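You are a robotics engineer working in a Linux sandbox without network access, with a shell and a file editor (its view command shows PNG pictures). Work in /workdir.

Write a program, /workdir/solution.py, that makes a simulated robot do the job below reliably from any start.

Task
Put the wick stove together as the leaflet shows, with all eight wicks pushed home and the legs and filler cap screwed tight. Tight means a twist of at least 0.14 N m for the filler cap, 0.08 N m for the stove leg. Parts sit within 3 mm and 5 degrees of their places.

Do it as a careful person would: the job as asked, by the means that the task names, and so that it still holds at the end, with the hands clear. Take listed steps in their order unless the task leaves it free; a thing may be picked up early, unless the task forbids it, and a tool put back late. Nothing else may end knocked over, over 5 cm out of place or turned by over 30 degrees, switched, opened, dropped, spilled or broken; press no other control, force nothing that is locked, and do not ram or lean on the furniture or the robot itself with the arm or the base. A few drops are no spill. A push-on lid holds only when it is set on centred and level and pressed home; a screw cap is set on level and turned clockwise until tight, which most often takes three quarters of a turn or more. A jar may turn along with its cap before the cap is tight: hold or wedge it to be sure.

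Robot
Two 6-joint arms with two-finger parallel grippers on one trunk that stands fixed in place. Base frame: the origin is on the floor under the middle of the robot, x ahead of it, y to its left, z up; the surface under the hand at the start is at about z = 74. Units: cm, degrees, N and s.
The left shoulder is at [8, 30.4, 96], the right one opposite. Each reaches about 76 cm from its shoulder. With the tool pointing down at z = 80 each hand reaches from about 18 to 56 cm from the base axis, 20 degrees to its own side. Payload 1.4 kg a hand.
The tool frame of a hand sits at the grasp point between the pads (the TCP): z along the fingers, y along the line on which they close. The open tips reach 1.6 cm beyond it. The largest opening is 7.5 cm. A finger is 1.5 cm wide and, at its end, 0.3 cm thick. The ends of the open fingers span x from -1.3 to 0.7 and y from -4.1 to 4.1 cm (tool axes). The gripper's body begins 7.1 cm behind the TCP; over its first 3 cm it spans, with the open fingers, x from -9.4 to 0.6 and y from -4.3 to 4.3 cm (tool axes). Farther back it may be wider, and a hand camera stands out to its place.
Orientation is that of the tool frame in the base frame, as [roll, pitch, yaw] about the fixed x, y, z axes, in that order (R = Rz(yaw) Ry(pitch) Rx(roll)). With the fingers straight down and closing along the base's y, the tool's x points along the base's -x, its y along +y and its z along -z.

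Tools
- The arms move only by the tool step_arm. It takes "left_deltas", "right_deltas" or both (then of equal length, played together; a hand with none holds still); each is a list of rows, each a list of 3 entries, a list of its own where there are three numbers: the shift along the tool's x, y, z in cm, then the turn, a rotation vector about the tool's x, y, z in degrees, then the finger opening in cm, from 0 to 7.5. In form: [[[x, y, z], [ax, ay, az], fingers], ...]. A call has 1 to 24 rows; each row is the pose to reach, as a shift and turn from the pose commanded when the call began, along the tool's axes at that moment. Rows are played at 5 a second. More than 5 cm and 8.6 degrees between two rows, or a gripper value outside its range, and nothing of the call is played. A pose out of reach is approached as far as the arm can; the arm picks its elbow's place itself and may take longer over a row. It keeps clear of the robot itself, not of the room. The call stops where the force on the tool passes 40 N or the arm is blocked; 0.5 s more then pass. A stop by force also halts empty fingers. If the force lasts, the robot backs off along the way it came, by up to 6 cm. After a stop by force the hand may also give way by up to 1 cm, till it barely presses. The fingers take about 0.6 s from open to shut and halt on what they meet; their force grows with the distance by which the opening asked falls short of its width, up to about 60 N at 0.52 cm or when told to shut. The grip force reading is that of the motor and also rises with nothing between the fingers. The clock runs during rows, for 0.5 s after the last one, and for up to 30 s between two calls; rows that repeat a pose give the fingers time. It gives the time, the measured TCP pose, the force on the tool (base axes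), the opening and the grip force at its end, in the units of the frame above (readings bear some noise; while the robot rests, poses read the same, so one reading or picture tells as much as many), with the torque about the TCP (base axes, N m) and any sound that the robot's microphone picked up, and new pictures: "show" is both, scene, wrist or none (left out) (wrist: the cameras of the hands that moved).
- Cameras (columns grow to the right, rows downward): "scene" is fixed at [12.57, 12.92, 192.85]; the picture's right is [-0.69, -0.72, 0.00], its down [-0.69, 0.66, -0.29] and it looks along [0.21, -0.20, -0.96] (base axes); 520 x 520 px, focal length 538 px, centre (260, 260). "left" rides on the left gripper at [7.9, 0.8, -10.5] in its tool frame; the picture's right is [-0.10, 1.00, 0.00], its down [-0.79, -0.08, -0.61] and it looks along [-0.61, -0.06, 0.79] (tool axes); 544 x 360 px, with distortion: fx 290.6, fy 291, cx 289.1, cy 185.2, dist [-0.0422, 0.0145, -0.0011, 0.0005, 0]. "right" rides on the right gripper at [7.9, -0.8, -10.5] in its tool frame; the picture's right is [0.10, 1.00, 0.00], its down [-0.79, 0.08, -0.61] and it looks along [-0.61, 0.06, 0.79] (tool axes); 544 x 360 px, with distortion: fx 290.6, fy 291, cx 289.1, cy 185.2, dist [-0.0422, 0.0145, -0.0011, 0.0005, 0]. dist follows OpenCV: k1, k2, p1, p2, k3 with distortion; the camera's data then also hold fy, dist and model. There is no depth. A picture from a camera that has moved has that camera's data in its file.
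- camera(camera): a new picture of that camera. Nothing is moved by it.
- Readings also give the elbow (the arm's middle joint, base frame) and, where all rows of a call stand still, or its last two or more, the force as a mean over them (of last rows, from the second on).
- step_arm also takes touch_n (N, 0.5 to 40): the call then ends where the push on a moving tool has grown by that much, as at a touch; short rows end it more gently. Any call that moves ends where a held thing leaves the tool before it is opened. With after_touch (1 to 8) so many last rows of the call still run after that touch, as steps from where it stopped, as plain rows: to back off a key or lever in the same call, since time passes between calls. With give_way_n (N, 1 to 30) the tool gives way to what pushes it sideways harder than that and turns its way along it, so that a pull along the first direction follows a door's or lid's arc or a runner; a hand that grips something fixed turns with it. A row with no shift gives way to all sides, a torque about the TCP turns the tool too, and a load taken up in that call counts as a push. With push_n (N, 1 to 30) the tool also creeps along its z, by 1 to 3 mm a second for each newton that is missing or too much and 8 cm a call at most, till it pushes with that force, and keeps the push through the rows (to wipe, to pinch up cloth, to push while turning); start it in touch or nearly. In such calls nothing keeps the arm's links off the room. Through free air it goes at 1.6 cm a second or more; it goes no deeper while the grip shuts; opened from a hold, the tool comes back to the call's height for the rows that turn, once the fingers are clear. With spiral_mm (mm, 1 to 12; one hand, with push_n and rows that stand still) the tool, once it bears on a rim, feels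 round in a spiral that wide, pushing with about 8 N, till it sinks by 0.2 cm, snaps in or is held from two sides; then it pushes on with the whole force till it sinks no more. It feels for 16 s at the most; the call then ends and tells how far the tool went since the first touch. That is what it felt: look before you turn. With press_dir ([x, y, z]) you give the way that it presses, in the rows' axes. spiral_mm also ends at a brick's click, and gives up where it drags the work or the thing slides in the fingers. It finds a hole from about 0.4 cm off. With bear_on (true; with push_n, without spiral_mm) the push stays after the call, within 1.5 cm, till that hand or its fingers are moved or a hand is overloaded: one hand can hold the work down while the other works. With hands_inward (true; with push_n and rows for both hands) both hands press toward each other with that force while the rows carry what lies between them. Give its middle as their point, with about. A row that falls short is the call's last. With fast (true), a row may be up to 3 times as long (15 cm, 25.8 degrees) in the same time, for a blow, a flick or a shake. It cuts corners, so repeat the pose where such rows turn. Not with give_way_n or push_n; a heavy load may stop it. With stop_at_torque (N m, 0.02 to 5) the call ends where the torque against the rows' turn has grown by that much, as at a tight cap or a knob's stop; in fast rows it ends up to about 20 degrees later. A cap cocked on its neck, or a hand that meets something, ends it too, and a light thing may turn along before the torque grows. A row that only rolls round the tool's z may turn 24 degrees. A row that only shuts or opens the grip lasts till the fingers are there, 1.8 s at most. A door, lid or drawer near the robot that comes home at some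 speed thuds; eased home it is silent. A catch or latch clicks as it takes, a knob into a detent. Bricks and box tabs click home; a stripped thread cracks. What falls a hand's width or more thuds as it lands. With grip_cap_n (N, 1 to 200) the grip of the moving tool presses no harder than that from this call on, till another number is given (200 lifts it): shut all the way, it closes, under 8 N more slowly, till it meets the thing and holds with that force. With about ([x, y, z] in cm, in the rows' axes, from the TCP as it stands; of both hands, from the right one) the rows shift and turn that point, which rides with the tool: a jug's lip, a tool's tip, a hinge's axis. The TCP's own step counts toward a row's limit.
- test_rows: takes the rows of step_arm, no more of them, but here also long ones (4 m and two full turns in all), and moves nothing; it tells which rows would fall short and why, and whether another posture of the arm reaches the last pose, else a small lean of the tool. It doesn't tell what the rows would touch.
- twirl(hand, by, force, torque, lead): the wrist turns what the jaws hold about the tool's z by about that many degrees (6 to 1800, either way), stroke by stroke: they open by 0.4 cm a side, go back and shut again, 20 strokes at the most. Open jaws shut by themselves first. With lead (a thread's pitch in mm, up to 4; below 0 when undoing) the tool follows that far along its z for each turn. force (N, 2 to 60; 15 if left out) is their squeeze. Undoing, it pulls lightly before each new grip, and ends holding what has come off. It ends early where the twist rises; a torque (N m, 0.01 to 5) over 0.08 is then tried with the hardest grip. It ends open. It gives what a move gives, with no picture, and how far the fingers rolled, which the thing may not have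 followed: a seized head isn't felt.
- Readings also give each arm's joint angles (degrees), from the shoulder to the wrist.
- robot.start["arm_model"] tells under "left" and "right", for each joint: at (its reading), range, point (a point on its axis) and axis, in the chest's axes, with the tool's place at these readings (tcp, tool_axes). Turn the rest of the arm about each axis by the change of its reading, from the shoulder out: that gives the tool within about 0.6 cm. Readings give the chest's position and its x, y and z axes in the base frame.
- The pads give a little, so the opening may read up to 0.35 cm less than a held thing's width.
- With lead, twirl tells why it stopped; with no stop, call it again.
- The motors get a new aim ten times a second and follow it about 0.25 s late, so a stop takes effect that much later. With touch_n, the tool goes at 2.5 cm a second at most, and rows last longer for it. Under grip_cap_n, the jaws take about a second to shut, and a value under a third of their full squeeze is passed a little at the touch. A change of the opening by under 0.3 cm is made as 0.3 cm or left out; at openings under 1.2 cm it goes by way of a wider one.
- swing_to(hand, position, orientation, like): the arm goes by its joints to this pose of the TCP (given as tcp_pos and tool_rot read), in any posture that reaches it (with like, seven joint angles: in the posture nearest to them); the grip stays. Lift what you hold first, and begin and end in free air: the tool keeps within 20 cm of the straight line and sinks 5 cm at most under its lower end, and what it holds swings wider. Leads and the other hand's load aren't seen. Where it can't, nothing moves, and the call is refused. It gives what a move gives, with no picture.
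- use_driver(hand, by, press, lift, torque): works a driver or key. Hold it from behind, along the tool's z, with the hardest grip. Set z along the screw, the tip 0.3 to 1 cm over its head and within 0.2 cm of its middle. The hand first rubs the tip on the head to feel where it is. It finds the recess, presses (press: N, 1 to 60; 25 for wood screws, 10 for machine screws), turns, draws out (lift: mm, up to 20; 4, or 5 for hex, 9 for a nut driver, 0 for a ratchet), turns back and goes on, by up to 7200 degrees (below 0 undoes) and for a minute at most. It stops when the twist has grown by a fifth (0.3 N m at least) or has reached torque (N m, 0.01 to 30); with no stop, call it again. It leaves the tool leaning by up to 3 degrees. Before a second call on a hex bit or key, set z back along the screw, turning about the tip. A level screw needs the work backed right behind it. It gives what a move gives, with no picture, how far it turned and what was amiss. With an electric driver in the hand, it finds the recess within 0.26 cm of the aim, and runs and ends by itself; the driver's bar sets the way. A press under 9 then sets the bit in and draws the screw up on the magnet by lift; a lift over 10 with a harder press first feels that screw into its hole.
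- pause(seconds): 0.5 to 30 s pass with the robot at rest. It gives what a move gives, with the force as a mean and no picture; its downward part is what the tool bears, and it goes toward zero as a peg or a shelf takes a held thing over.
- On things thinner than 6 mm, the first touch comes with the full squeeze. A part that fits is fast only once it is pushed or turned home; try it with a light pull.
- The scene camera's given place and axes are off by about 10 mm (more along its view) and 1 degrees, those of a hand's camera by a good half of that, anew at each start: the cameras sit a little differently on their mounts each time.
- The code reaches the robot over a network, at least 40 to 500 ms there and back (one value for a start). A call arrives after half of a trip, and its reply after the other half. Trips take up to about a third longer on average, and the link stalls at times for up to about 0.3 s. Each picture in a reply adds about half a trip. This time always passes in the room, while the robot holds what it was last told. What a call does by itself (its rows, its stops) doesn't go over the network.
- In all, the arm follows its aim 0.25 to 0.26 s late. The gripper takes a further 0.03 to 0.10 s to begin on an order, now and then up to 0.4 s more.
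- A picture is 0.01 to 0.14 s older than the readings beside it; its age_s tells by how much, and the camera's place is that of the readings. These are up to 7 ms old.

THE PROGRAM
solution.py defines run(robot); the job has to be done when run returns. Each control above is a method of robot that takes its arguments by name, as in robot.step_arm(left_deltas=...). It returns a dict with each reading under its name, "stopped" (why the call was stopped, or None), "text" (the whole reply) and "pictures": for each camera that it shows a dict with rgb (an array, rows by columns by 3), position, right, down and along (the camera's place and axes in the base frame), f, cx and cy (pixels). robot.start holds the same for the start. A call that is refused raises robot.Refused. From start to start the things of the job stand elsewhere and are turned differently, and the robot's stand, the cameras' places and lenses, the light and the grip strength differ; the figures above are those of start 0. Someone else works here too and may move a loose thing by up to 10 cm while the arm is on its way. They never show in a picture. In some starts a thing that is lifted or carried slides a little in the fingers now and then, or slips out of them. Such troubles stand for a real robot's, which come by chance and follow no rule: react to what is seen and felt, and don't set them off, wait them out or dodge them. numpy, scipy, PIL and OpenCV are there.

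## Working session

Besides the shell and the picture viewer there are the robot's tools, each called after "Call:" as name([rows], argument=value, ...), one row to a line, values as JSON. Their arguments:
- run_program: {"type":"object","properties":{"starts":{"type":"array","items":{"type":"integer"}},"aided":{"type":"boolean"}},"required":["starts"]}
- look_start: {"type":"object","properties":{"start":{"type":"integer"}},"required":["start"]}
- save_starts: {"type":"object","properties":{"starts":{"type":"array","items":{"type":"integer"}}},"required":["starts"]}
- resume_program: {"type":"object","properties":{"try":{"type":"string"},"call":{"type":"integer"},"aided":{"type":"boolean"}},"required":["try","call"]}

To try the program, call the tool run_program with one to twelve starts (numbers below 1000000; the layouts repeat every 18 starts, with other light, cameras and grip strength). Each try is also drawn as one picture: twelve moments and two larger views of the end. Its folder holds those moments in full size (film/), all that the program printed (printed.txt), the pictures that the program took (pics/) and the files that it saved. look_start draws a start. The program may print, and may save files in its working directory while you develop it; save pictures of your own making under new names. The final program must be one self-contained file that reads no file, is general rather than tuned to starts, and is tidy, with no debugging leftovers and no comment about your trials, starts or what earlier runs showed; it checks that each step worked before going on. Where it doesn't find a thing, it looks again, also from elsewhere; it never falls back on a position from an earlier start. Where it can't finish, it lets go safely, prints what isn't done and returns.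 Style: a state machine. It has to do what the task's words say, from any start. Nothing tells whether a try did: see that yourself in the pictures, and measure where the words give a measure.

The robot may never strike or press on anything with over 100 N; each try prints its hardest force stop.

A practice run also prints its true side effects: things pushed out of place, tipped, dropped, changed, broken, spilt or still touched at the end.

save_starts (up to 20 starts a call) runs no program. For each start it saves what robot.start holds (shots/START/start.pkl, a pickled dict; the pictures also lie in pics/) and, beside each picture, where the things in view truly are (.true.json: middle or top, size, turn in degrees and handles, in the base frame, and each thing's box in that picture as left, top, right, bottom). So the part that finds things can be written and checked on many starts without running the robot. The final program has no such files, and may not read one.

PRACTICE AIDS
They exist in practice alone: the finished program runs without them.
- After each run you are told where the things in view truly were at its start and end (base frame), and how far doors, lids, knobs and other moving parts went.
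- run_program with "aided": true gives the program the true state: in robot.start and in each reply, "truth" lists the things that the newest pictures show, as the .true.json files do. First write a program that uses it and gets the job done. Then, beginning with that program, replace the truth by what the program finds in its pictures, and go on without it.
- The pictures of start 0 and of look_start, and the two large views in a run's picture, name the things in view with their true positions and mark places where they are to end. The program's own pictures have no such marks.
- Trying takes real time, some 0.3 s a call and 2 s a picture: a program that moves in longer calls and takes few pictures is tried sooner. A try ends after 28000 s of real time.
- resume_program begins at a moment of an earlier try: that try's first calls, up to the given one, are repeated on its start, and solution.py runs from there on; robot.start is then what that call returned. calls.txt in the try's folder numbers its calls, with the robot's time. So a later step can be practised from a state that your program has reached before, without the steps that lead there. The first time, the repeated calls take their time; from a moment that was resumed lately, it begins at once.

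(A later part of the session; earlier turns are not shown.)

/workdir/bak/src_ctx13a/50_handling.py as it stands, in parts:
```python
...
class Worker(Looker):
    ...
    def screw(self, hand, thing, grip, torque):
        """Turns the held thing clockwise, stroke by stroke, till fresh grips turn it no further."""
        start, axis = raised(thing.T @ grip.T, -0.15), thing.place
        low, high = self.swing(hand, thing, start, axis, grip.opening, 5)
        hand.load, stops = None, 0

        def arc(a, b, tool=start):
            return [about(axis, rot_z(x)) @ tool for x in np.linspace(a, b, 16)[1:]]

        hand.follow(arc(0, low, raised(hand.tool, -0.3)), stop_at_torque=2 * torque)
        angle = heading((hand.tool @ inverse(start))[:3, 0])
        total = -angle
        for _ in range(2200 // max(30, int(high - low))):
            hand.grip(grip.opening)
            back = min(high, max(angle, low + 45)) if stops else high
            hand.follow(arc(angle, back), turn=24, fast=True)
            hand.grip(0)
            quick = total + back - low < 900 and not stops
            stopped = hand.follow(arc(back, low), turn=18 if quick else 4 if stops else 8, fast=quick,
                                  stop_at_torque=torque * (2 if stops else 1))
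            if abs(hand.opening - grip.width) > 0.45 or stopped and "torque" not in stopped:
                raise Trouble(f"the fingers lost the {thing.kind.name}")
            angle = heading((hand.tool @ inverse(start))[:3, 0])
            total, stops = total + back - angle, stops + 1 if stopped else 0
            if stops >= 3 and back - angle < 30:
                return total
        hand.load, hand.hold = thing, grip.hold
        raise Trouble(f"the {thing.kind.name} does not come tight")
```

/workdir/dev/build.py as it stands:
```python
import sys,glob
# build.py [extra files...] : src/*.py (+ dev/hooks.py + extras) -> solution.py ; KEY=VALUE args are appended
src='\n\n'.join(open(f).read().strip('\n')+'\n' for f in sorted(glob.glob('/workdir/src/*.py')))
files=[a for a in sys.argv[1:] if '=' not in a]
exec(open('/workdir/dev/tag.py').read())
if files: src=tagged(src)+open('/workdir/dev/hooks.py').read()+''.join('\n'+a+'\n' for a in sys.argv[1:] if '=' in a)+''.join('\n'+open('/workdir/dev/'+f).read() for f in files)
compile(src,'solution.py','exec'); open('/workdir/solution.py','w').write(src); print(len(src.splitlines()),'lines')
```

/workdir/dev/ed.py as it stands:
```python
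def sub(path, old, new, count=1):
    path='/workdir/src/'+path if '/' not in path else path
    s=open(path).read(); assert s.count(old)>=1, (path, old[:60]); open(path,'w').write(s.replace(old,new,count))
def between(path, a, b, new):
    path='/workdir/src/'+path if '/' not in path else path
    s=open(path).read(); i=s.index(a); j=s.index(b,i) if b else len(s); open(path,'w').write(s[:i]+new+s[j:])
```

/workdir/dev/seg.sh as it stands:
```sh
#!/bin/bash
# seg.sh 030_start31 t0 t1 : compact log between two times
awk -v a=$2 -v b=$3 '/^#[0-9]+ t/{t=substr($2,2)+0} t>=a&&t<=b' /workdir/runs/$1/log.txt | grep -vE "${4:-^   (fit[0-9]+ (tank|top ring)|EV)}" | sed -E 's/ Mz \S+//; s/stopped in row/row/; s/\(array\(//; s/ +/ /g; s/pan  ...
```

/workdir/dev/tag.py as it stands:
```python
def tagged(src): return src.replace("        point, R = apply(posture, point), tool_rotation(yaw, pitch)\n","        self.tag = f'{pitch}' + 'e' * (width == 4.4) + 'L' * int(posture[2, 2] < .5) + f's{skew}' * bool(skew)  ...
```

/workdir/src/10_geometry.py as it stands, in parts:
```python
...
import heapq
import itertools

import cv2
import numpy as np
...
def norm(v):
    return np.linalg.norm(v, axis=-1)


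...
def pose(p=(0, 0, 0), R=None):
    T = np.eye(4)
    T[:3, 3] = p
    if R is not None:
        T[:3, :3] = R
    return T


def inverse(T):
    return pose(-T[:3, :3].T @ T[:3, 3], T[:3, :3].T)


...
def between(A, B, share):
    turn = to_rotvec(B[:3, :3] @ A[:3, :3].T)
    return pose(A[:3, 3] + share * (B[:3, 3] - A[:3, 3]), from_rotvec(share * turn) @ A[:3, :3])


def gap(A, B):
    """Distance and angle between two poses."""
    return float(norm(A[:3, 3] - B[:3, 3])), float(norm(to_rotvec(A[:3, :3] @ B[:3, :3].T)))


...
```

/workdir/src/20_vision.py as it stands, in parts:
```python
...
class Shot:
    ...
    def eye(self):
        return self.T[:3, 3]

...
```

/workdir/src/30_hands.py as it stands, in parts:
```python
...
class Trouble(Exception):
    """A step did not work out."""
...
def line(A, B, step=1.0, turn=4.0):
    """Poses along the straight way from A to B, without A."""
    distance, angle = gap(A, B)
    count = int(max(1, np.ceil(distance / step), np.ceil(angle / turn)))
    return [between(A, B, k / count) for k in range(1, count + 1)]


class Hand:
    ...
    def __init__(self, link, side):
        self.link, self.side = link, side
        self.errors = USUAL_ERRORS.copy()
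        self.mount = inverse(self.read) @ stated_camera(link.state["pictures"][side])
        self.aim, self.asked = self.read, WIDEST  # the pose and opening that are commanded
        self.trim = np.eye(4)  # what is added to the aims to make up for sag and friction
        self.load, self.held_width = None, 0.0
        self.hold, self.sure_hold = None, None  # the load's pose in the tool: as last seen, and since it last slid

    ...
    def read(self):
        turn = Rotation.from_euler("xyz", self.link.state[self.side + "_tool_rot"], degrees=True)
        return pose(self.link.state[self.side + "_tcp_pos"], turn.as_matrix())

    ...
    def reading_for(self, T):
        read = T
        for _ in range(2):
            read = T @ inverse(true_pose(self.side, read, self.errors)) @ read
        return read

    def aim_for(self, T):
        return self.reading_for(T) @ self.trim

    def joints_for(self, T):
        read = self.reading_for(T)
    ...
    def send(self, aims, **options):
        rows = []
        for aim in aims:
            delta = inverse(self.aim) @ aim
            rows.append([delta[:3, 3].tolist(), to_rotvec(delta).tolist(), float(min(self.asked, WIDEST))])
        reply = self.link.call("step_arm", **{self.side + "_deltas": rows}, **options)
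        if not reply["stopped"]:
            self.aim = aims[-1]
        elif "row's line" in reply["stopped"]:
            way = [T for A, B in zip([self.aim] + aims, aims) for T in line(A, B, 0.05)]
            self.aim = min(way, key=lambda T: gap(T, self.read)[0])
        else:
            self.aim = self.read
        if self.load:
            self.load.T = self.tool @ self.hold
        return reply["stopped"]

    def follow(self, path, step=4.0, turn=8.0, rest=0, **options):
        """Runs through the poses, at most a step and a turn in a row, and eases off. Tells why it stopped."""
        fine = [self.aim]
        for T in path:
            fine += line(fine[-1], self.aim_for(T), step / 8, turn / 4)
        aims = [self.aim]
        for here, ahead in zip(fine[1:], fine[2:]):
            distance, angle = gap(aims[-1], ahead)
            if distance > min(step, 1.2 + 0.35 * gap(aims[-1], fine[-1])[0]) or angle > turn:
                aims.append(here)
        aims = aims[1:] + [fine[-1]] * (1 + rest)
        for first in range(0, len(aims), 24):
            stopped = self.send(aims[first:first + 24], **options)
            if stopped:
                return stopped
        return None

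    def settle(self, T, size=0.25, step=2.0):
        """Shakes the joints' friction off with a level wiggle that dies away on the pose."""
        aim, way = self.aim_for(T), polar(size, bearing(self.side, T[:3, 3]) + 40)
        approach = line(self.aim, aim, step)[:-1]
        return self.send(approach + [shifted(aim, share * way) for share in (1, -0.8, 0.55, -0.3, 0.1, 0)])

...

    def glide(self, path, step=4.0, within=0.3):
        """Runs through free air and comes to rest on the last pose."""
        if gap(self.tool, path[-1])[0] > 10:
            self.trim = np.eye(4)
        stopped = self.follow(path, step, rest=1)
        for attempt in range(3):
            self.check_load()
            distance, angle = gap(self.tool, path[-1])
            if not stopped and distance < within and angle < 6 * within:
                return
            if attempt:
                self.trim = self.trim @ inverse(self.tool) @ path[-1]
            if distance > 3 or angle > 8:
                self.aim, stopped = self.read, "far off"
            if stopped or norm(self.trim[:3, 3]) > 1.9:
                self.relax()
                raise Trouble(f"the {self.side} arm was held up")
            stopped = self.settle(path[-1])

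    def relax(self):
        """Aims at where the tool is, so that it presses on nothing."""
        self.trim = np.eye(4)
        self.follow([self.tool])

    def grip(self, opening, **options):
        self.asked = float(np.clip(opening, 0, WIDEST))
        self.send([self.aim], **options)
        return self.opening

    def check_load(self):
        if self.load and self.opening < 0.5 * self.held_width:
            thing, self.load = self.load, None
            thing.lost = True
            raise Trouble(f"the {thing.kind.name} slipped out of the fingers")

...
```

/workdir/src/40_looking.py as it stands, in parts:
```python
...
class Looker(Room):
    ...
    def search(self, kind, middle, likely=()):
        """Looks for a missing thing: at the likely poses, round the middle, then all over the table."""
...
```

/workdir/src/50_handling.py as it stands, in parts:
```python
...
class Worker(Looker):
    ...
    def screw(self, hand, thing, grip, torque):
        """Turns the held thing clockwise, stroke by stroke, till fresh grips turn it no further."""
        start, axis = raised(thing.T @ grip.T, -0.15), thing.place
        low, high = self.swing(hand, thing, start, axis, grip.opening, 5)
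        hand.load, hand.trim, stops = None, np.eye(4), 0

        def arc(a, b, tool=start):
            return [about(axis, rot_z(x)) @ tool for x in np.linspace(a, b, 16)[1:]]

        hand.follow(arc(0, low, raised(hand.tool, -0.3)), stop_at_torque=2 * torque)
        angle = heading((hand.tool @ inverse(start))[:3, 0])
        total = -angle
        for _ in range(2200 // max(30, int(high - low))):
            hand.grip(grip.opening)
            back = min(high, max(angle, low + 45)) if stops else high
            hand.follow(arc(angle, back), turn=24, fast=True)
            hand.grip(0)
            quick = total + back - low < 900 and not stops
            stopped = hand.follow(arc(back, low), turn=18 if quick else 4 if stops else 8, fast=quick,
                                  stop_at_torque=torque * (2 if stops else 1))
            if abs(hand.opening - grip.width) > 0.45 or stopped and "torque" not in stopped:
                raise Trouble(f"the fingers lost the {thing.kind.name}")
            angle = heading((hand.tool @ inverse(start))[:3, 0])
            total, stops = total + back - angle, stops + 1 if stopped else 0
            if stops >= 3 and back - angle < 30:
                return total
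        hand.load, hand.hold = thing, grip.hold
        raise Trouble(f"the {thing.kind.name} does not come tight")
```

```bash
cd /workdir && cat src/60_assembly.py; W=170 dev/seg.sh 032_start65 135 200
```

```text
# ---------------------------------------------------------------------------------------------
# The assembly, as a state machine
# ---------------------------------------------------------------------------------------------

PATIENCE = 10  # how often things may go wrong on the way to one seat


class Seat:
    """A part's place on the tank, and the way into it as heights above that place.

    mouths: where the part meets a tight spot. set_on: where it stands before it is pushed or screwed home.
    """

    def __init__(self, kind, T, mouths, set_on=0.0, torque=0.0):
        self.kind, self.T, self.mouths, self.set_on, self.torque = kind, T, mouths, set_on, torque
        self.entry, self.thing = mouths[0] + 1.7, None


def leaflet_seats():
    """All seats, in the order of the leaflet."""
    def at(point, z):
        return pose((point[0], point[1], z))

    return ([Seat(CAP, at(NECK, TANK_TOP), [1.05], 0.48, 0.25)]
            + [Seat(WICK, at(tube, WICK_FOOT), [8.0], 6.5) for tube in TUBES]
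            + [Seat(NARROW, pose(7.5 * UP), [4.9, 2.5]), Seat(SPREADER, pose(13.95 * UP), [0.65]),
               Seat(WIDE, pose(6.45 * UP), [10.0, 5.95, 3.55]), Seat(CASING, pose(5.55 * UP), [10.7, 0.85])]
            + [Seat(LEG, at(stud, TANK_TOP), [1.18], 0.33, 0.15) for stud in STUDS]
            + [Seat(RING, pose(RING_FOOT * UP), [1.1])]
            + [Seat(REST, raised(slot, RING_FOOT + 0.33), [0.86]) for slot in SLOTS])


class Assembly(Worker):
    """Each state is a method that returns the next state, or raises Trouble."""

    def __init__(self, link):
        super().__init__(link)
        self.seats, self.seat, self.job, self.troubles = leaflet_seats(), None, None, 0
        self.surveyed = False

    def open_seats(self):
        return [seat for seat in self.seats if seat.thing is None]

    def goal(self, height=0.0):
        """The pose of the part in hand, a height above its seat."""
        return raised(self.tank.T @ self.job.in_tank, height)

    def start(self):
        self.survey()
        self.surveyed, self.troubles = True, 0
        return self.arrange

    def arrange(self):
        """Brings a far tank within reach, after moving any part that stands in its way."""
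        self.job = None
        if self.way_in() < 3:
            return self.choose
        track = [Thing(TANK, shifted(self.tank.T, (-d, 0, 0))) for d in np.linspace(2, self.way_in(), 3)]
        for thing in [t for kind in COUNTS for t in self.loose(kind)]:
            if self.level(thing.place) == TABLE and norm((track[-1].place - thing.place)[:2]) < 10.7 + thing.kind.radius:
                self.things += track
                spots = self.free_spots(thing.kind.radius, 1)
                del self.things[-len(track):]
                if spots and self.troubles < 3:
                    self.job = self.plan([thing], pose(spots[0]))
                    self.job.direct = False
                    return self.pick_up
        self.draw_tank_near()
        return self.choose

    def choose(self):
        """Takes the next seat of the leaflet; of several alike, the farthest."""
        self.job, self.troubles, self.failures = None, 0, []
        if not self.open_seats():
            return self.finish
        alike = [seat for seat in self.open_seats() if seat.kind is self.open_seats()[0].kind]
        source = np.mean([t.place for t in self.loose(alike[0].kind)] or [self.tank.place], 0)
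        shoulder = arm_root(self.nearest_hand(source).side)
        self.seat = max(alike, key=lambda seat: norm(apply(self.tank.T, seat.T[:3, 3]) - shoulder))
        return self.fetch

    def fetch(self):
        seat, self.job = self.seat, None
        if not self.loose(seat.kind):
            self.search(seat.kind, self.tank.place, self.homes(seat.kind))
        things = sorted(self.loose(seat.kind), key=lambda thing: norm(thing.place - self.tank.place))
        things = things[:1 if self.on_stove(things[0]) else 3]
        self.job = self.plan(things, self.tank.T @ seat.T, seat)
        self.job.in_tank = inverse(self.tank.T) @ self.job.goal
        return self.pick_up

    def pick_up(self):
        job = self.job
        self.failures.append((job.hand, job.thing.kind, job.start @ job.grip.T))
        self.locate(job)
        self.grasp(job)
        self.failures.pop()
        job.hand.glide([drawn_back(job.hand.tool, self.lift_for(job.thing))], 1.5, 1.0)
        return self.carry if job.direct else self.stop_over

    def stop_over(self):
        self.put_down(self.job)
        return self.fetch if self.seat else self.arrange

    def carry(self):
        seat, hand = self.seat, self.job.hand
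        tools = [self.goal(height) @ inverse(hand.hold) for height in (seat.mouths[-1], seat.entry + 1, 0)]
        if seat.torque:
            tools += [about(self.goal()[:3, 3], rot_z(a)) @ tools[-1] for a in (-65, -30, 30, 65)]
        part = np.vstack([seat.kind.hull[::1 + len(seat.kind.hull) // 12], seat.kind.halo])
        marks = apply(self.tank.T, [polar(7, a, max(7, seat.T[2, 3])) for a in range(0, 360, 60)])
        self.work_site = np.vstack([apply(self.goal(seat.mouths[-1] + HOVER), part), marks]), tools
        self.move(hand, self.goal(seat.entry) @ inverse(hand.hold))
        self.watch(hand, anew=self.job.setbacks > 0)
        return self.insert

    def insert(self):
        """Brings the part past each tight spot, and lets it down."""
        seat, job, hand = self.seat, self.job, self.job.hand
        for height, lower in zip(seat.mouths, [h + HOVER for h in seat.mouths[1:]] + [seat.set_on]):
            tool = raised(self.thread(hand, self.goal(height), height - seat.set_on), lower - height)
            left = self.lower(hand, tool, 0.25 * (lower == seat.set_on))
            if left > 0.45 and seat.kind is not WICK:
                raise Trouble(f"the {seat.kind.name} does not go down")
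        job.thing.T, job.depth = tool @ hand.hold, seat.set_on + left
        return self.fasten if seat.torque else self.press if seat.set_on else self.release

    def press(self):
        self.job.depth = max(0, self.push_home(self.job.hand, self.job.depth))
        self.job.hand.check_load()
        if self.job.depth > 3.5:
            raise Trouble(f"the {self.seat.kind.name} has gone past its tube")
        return self.release

    def fasten(self):
        self.job.turned += self.screw(self.job.hand, self.job.thing, self.job.grip, self.seat.torque)
        self.job.depth = 0
        return self.release

    def release(self):
        job = self.job
        self.let_go(job.hand, job.grip.opening, job.thing.kind.height - job.grip.T[2, 3] + 3.2)
        job.thing.T = self.goal()
        return self.inspect

    def inspect(self):
        """Makes sure that the part sits where it belongs. One that came tight after many turns does."""
        seat, job, thing = self.seat, self.job, self.job.thing
        self.follow_stove(self.other(job.hand))
        if job.turned < 600 and not self.sits_right():
            self.watch(job.hand, anew=True)
            if not self.sits_right():
                raise Trouble(f"the {seat.kind.name} does not sit right")
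        thing.T, thing.fitted, seat.thing = self.goal(), True, thing
        return self.choose

    def sits_right(self):
        seat, job, thing = self.seat, self.job, self.job.thing
        thing.T = self.goal(job.depth or 0.0)
        seen = self.sight(thing, job.hand)
        thing.lost = seen is None
        if thing.lost:
            return False
        aside, height, lean = offset(seat.kind, seen, self.goal())
        thing.T, job.depth = seen, max(0.0, height) if seat.set_on and aside < 1.0 else None
        return aside < 0.6 and height + seat.kind.radius * sind(lean) < 0.4 and lean < 6

    def regrip(self):
        """Takes hold again of a part that is on its seat but not yet home."""
        job = self.job
        self.move(job.hand, ready_pose(self.seat.kind, job.grip, self.goal(job.depth)))
        self.follow_stove(job.hand)
        job.thing.T = self.goal(job.depth)
        self.grasp(job)
        return self.fasten if self.seat.torque else self.press

    def recover(self):
        """Gets the hands free of what went wrong, finds what was lost, and takes the step up again."""
        job = self.job
        if not self.surveyed:
            return self.start
        if job and job.hand.load:
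            return self.try_again
        if job:
            self.let_go(job.hand, job.grip.opening, 4.0)
        if job and norm((job.hand.tool[:3, 3] - self.tank.place)[:2]) < 15:
            self.follow_stove(self.other(job.hand))
        if job and job.depth is not None and job.thing.lost:
            self.sits_right()
        if job and job.depth is not None and self.seat.set_on and not job.thing.lost:
            return self.regrip
        self.job = None
        for thing in [t for t in self.things if t.lost]:
            self.things.remove(thing)
            self.search(thing.kind, thing.middle, [thing.T, self.settled(thing), *self.homes(thing.kind)])
        return self.fetch if self.seat else self.arrange

    def try_again(self):
        """Lifts the part in hand off the stove for a new try. After the second, it is put down for another grip."""
        job = self.job
        job.setbacks, job.depth = job.setbacks + 1, None
        if job.direct and self.on_stove(job.thing):
            rise = self.goal(self.seat.entry)[2, 3] - job.thing.place[2]
            job.hand.follow([raised(job.hand.tool, max(0, rise))], 1.0)
            self.follow_stove(self.other(job.hand))
        if job.setbacks > 1:
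            self.failures.append((job.hand, job.thing.kind, job.goal @ job.grip.T))
            self.divert()
        return self.carry if job.direct else self.stop_over

    def divert(self):
        """Sends the part in hand to a free place instead of its goal, if there is one."""
        goal = self.place_aside(self.job)
        if goal is not None:
            self.job.goal, self.job.direct = goal, False
        return goal is not None

    def give_up(self):
        """Puts down what is held, where that can be done."""
        if self.job and self.job.hand.load:
            if not self.divert():
                self.job.goal = self.job.start
            self.put_down(self.job)
        return self.finish

    def finish(self):
        for hand in self.hands:
            if hand.load or hand.asked == 0:
                self.let_go(hand, hand.opening + 1.5, 4.0)
        for hand in sorted(self.hands, key=lambda hand: -norm(hand.tool[:3, 3] - (45, 0, TABLE))):
            self.park(hand)

    def work(self, state):
        while state:
            try:
                state = state()
            except (Trouble, ValueError, cv2.error) as trouble:
                print(f"{state.__name__}: {trouble}")
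                self.troubles += 1
                ways_on = [self.recover] * PATIENCE + [self.give_up, self.give_up, self.finish, self.finish, None]
                state = ways_on[self.troubles - 1]
        left = [seat.kind.name for seat in self.open_seats()]
        print("Not fitted: " + ", ".join(left) if left else "The stove is put together.")


def run(robot):
    assembly = Assembly(Link(robot))
    assembly.work(assembly.start)
#61 t135 l 1x 0.0cm 0d > 45.36,8.90,81.08 F 4,-3,0 o 2.15 
#62 t138 l 11x 7.0cm 0d > 40.45,8.18,80.89 F 8,-2,1 o 2.15 
#63 t140 l 2x 2.2cm 5d > 40.54,8.16,80.87 F -4,3,-0 o 2.15 
#64 t141 l 1x 0.0cm 0d > 40.55,8.19,80.88 F 3,-1,-0 o 3.73 
#65 t142 l 4x 5.0cm 0d > 40.53,8.27,85.73 F -0,-0,-2 o 3.73 
#66 t144 l 5x 11.1cm 6d > 40.08,11.52,96.38 F -1,-1,-1 o 7.49 
== checkpoint 67 0 done real 269s cpu 79s
-- fetch filler cap 
 PLAN filler cap [46.37 20.98 74.65] 7s left -10 3.0 31.4 [45.49 27.43 75. ]
-- pick_up filler cap 
 VANTAGE [1. 5.]
#68 t156 l 16x 20.9cm 102d > 44.44,21.54,78.86 F -1,-1,1 o 5.21 
 fit66 filler cap [69] a=0.40 n=43 d=-0.00,-0.10,0.58 r=-0.1,0.0,0.0
 fit67 filler cap [69] a=0.90 n=41 d=-0.30,-0.25,0.33 r=1.0,6.6,0.0
 VANTAGE [1. 3.]
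#70 t158 l 2x 0.7cm 7d > 44.69,21.78,79.49 F -2,2,1 o 5.21 
 fit68 filler cap [71] a=0.74 n=38 d=0.61,1.29,0.11 r=0.0,-0.2,-0.0
 fit69 filler cap [71] a=0.78 n=40 d=0.37,0.41,-0.04 r=5.3,-6.4,-0.0
 VANTAGE [1. 8.]
#72 t160 l 5x 1.5cm 10d > 45.43,22.35,78.31 F 0,0,1 o 5.21 
 fit70 filler cap [73] a=0.71 n=35 d=0.42,0.94,0.11 r=0.1,0.0,0.0
 fit71 filler cap [73] a=0.76 n=38 d=-0.45,-0.65,0.17 r=0.1,4.2,0.0
 VANTAGE [ 3. 10.]
#74 t163 l 3x 3.5cm 9d > 42.61,21.62,80.17 F -5,2,1 o 5.21 
 fit72 filler cap [75] a=0.52 n=48 d=0.21,0.29,0.61 r=-0.1,0.0,0.0
 fit73 filler cap [75] a=1.00 n=48 d=-0.09,-0.02,0.02 r=-1.4,0.9,0.0
#76 t165 l 3x 2.6cm 10d > 44.38,21.09,78.45 F -4,1,1 o 5.21 
#77 t166 l 3x 1.8cm 0d > 44.50,21.41,76.89 F -1,2,4 o 5.21 
#78 t169 l 6x 0.0cm 0d > 44.58,21.52,76.70 F 1,1,1 o 5.21 
#79 t171 l 6x 0.4cm 1d > 44.55,21.38,76.72 F 0,2,-0 o 5.21 
#80 t173 l 6x 0.3cm 1d > 44.55,21.35,76.67 F -4,6,3 o 5.18 
#81 t174 l 1x 0.0cm 0d > 44.41,20.47,76.60 F -3,2,2 o 0.0 
!! TROUBLE the fingers missed the filler cap
-- recover filler cap [ 6.55, 13.47, -5.02]), 26)
#82 t175 l 1x 0.2cm 1d > 44.41,20.45,76.61 F -2,1,-0 o 0.0 
#83 t177 l 1x 0.0cm 0d > 42.56,21.26,77.00 F -5,1,5 o 5.15 
#84 t178 l 3x 4.0cm 0d > 44.43,20.58,80.50 F 0,1,-3 o 5.18 
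#86 t184 r 18x 43.7cm 124d > 23.70,-52.32,103.01 F 2,-1,0 o 1.35 
#87 t185 l 1x 0.0cm 0d > 44.41,20.47,80.51 F 0,-1,-2 o 1.29 
#89 t189 l 5x 9.8cm 25d > 50.06,19.29,88.46 F 4,-2,1 o 1.29 
#91 t192 l 7x 12.1cm 34d > 39.89,18.65,94.82 F 1,-1,-0 o 1.29 
#93 t196 l 15x 16.4cm 102d > 43.03,34.37,93.04 F -3,-1,-2 o 1.29 
#95 t199 l 9x 15.2cm 58d > 51.96,24.31,86.11 F -9,2,-1 o 1.29 
 fit75 filler cap [96, 92, 94] a=0.70 n=133 d=1.43,0.37,0.04 r=0.0,-0.1,-0.0
 fit76 filler cap [96, 92, 94] a=0.99 n=177 d=1.21,0.23,-0.32 r=-7.9,6.9,0.0
 fit77 filler cap [96, 92, 94] a=0.70 n=133 d=1.43,0.37,0.04 r=0.0,-0.1,-0.0
 fit78 filler cap [96, 92, 94] a=0.98 n=178 d=1.20,0.23,-0.14 r=-7.8,7.2,0.0
 fit79 filler cap [96, 92, 94] a=0.68 n=135 d=0.19,0.28,0.05 r=-0.1,-0.1,0.0
 fit80 filler cap [96, 92, 94] a=0.95 n=178 d=0.04,0.29,0.25 r=6.5,0.7,0.0
 fit81 filler cap [96, 94, 92] a=0.63 n=147 d=-0.22,-2.07,-0.03 r=-0.0,0.0,0.0
```

```bash
cd /workdir && python3 - <<'E'
exec(open('dev/ed.py').read())
sub('10_geometry.py','import itertools\n','import itertools\nimport re\n')
f='30_hands.py'
sub(f,'''        self.trim = np.eye(4)  # what is added to the aims to make up for sag and friction
''','')
sub(f,'''    def aim_for(self, T):
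        return self.reading_for(T) @ self.trim

''','')
sub(f,'self.aim_for(T)','self.reading_for(T)',9)
sub(f,'''            way = [T for A, B in zip([self.aim] + aims, aims) for T in line(A, B, 0.05)]
            self.aim = min(way, key=lambda T: gap(T, self.read)[0])
''','''            row = int(re.search(r"\\d+", reply["stopped"])[0])
            begin, end = ([self.aim] + aims)[row - 1:row + 1]
            self.aim = min([begin] + line(begin, end, 0.05), key=lambda T: gap(T, self.read)[0])
''')
between(f,'    def glide(','    def grip(','''    def glide(self, path, step=4.0, within=0.3):
        """Runs through free air and comes to rest on the last pose. What the arm falls short by is added."""
        stopped, added = self.follow(path, step, rest=1), np.eye(4)
        for attempt in range(3):
            self.check_load()
            distance, angle = gap(self.tool, path[-1])
            if not stopped and distance < within and angle < 6 * within:
                return
            if distance > 0.7 * norm(added[:3, 3]) > 0.5:
                self.aim, stopped = self.aim @ added, "blocked"
                self.relax()
            elif attempt or distance > 1:
                self.aim, added = self.read, inverse(self.read) @ self.aim
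            if stopped or distance > 3 or angle > 8:
                self.aim = self.read
                raise Trouble(f"the {self.side} arm was held up")
            stopped = self.settle(path[-1])

    def relax(self):
        """Aims at where the tool is, so that it presses on nothing."""
        self.follow([self.tool])

''')
sub('50_handling.py','hand.load, hand.trim, stops = None, np.eye(4), 0','hand.load, stops = None, 0')
E
python3 dev/build.py x4.py UNTIL=1 PATIENCE=4 && echo ok; python3 dev/mfits.py 4 1 300x220 32_65:67 32_65:69 32_65:71 32_65:73 | tail -3; grep -i "cap" runs/032_start65/printed.txt | head; ls runs/032_start65
```

```text
2686 lines
ok
pick_up: the fingers missed the filler cap
pick_up: the filler cap cannot be gripped that way
pick_up: the filler cap is not where it was
Not fitted: filler cap, wick, wick, wick, wick, wick, wick, wick, wick, narrow sleeve, flame spreader, wide sleeve, casing, leg, leg, leg, top ring, pan rest, pan rest, pan rest
calls.txt
cp
film
film.png
fits.pkl
log.txt
pics
printed.txt
solution.py
```

View /tmp/a.png

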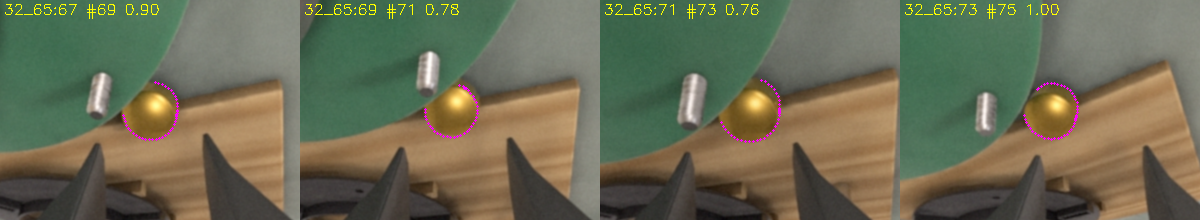

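```bash
cd /workdir && W=150 dev/seg.sh 032_start65 200 420 '^   (fit|EV)' | head -70; grep -n "CAP" src/25_parts.py; sed -n '/^def strain/,/^$/p' src/35_room.py
```

```text
#97 t205 l 9x 8.5cm 57d > 43.78,22.89,83.53 F 7,-0,-1 o 7.49 
#99 t209 l 12x 2.7cm 72d > 44.54,20.38,83.73 F 2,-0,1 o 7.49 
-- fetch filler cap 
 PLAN filler cap [47.09 20.63 74.85] 2s left 50 3.0 15.2 
-- pick_up filler cap 
#101 t217 l 21x 4.9cm 125d > 46.17,22.05,79.63 F 0,-0,1 o 4.59 
 VANTAGE [4. 6.]
#103 t220 l 3x 4.2cm 5d > 45.28,25.73,80.92 F -4,0,-0 o 4.59 
!! TROUBLE the filler cap cannot be gripped that way
-- recover filler cap [ 1.11, 11.82, -5.62]), 0)
#105 t222 l 1x 0.2cm 0d > 45.41,25.72,80.98 F -4,0,1 o 4.59 
#106 t223 l 1x 0.0cm 0d > 45.41,25.72,80.98 F -2,-1,-0 o 4.59 
#107 t225 l 3x 4.0cm 0d > 45.44,25.81,84.84 F 0,0,-1 o 4.59 
-- fetch filler cap 
 PLAN filler cap [45.69 22.45 73.72] 5s left 60 3.0 47.1 [45.49 27.29 75. ]
-- pick_up filler cap 
#108 t232 l 4x 7.5cm 9d > 44.57,22.85,77.97 F -3,0,1 o 5.18 
 VANTAGE [ 3. 20.]
#110 t234 l 4x 2.6cm 20d > 46.17,24.83,78.90 F 2,1,0 o 5.18 
 VANTAGE [6. 9.]
#112 t237 l 7x 6.6cm 11d > 46.74,19.70,82.94 F -2,1,1 o 5.18 
!! TROUBLE the filler cap is not where it was
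-- recover filler cap [ 1.11, 11.82, -5.62]), 0)
#114 t240 l 1x 0.1cm 0d > 46.87,19.67,82.99 F -5,2,0 o 5.18 
#115 t241 l 1x 0.0cm 0d > 46.87,19.67,83.00 F -5,0,0 o 5.18 
#116 t242 l 3x 4.0cm 0d > 46.74,19.71,84.93 F 4,-0,-1 o 5.18 
#118 t247 r 20x 57.8cm 86d > 40.55,2.76,98.49 F -6,-5,-3 o 7.49 
#120 t253 r 20x 57.8cm 86d > 23.71,-52.47,102.93 F 2,-2,2 o 7.49 
#121 t255 l 1x 0.0cm 0d > 46.73,19.71,85.03 F 0,1,-1 o 1.29 
#123 t258 l 5x 8.7cm 27d > 46.87,28.30,85.38 F 5,1,-0 o 1.29 
#124 t260 l 6x 0.0cm 0d > 46.80,28.34,85.54 F 3,0,-0 o 1.29 
#125 t261 l 2x 1.9cm 0d > 46.70,28.38,83.77 F 1,1,2 o 1.29 
!! TROUBLE the left arm was held up
-- recover filler cap [ 1.11, 11.82, -5.62]), 0)
-- fetch filler cap 
#126 t262 l 1x 0.0cm 0d > 46.70,28.38,83.77 F -1,-0,1 o 1.29 
#128 t266 l 5x 8.1cm 23d > 44.73,21.60,87.35 F -3,1,-1 o 1.29 
#129 t268 l 6x 0.0cm 0d > 44.53,21.58,87.41 F 3,1,-1 o 1.29 
#130 t269 l 2x 2.0cm 0d > 44.49,21.58,85.65 F 0,0,1 o 1.29 
!! TROUBLE the left arm was held up
-- give_up filler cap 
-- finish filler cap 
#131 t274 l 18x 40.8cm 119d > 21.01,51.33,100.59 F 1,1,2 o 1.29 
#132 t276 l 6x 0.0cm 0d > 20.93,51.27,100.60 F 0,-1,0 o 1.29 
#133 t277 l 2x 2.0cm 0d > 20.82,51.15,98.52 F 2,2,2 o 1.29 
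!! TROUBLE the left arm was held up
-- give_up filler cap 
-- finish filler cap 
#134 t279 l 4x 2.0cm 0d > 20.98,51.19,100.58 F -1,-2,-2 o 1.29 
#135 t281 l 6x 0.0cm 0d > 20.98,51.29,100.63 F 0,-0,0 o 1.29 
#136 t282 l 2x 2.0cm 0d > 20.85,51.23,98.61 F 3,4,2 o 1.29 
!! TROUBLE the left arm was held up
-- finish filler cap 
#137 t284 l 4x 2.0cm 0d > 21.02,51.25,100.62 F -3,-2,-2 o 1.29 
#138 t286 l 6x 0.0cm 0d > 21.03,51.23,100.57 F -1,-2,-2 o 1.29 
#139 t287 l 2x 2.1cm 0d > 20.91,51.24,98.52 F 2,3,2 o 1.29 
!! TROUBLE the left arm was held up
-- finish filler cap 
#140 t289 l 4x 2.1cm 0d > 20.88,51.28,100.57 F -1,-1,-1 o 1.29 
#141 t291 l 6x 0.0cm 0d > 20.96,51.30,100.61 F -2,-1,-1 o 1.29 
#142 t292 l 2x 2.0cm 0d > 20.73,51.23,98.61 F 2,2,1 o 1.29 
!! TROUBLE the left arm was held up
real 399 s
249:CAP = Kind("filler cap", Shape(0.2).turned([(1.45, 0), (1.47, 1.38), (1.1, 1.59), (0, 1.6)], BRASS), rod(1.5, 1.6),
276:COUNTS = {CASING: 1, WIDE: 1, NARROW: 1, SPREADER: 1, WICK: 8, LEG: 3, RING: 1, CAP: 1, REST: 3}
292:    CAP: [Sketch(CAP.shape, (0, 0, 1), BRASS, 0.13)],
```

```bash
cd /workdir && python3 dev/build.py x4.py && df -h /workdir | tail -1 && free -m | head -2
```

```text
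2682 lines
/dev/vda        252G  2.2G   79G   3% /
               total        used        free      shared  buff/cache   available
Mem:            3984         365        3509          13         332        3619
```

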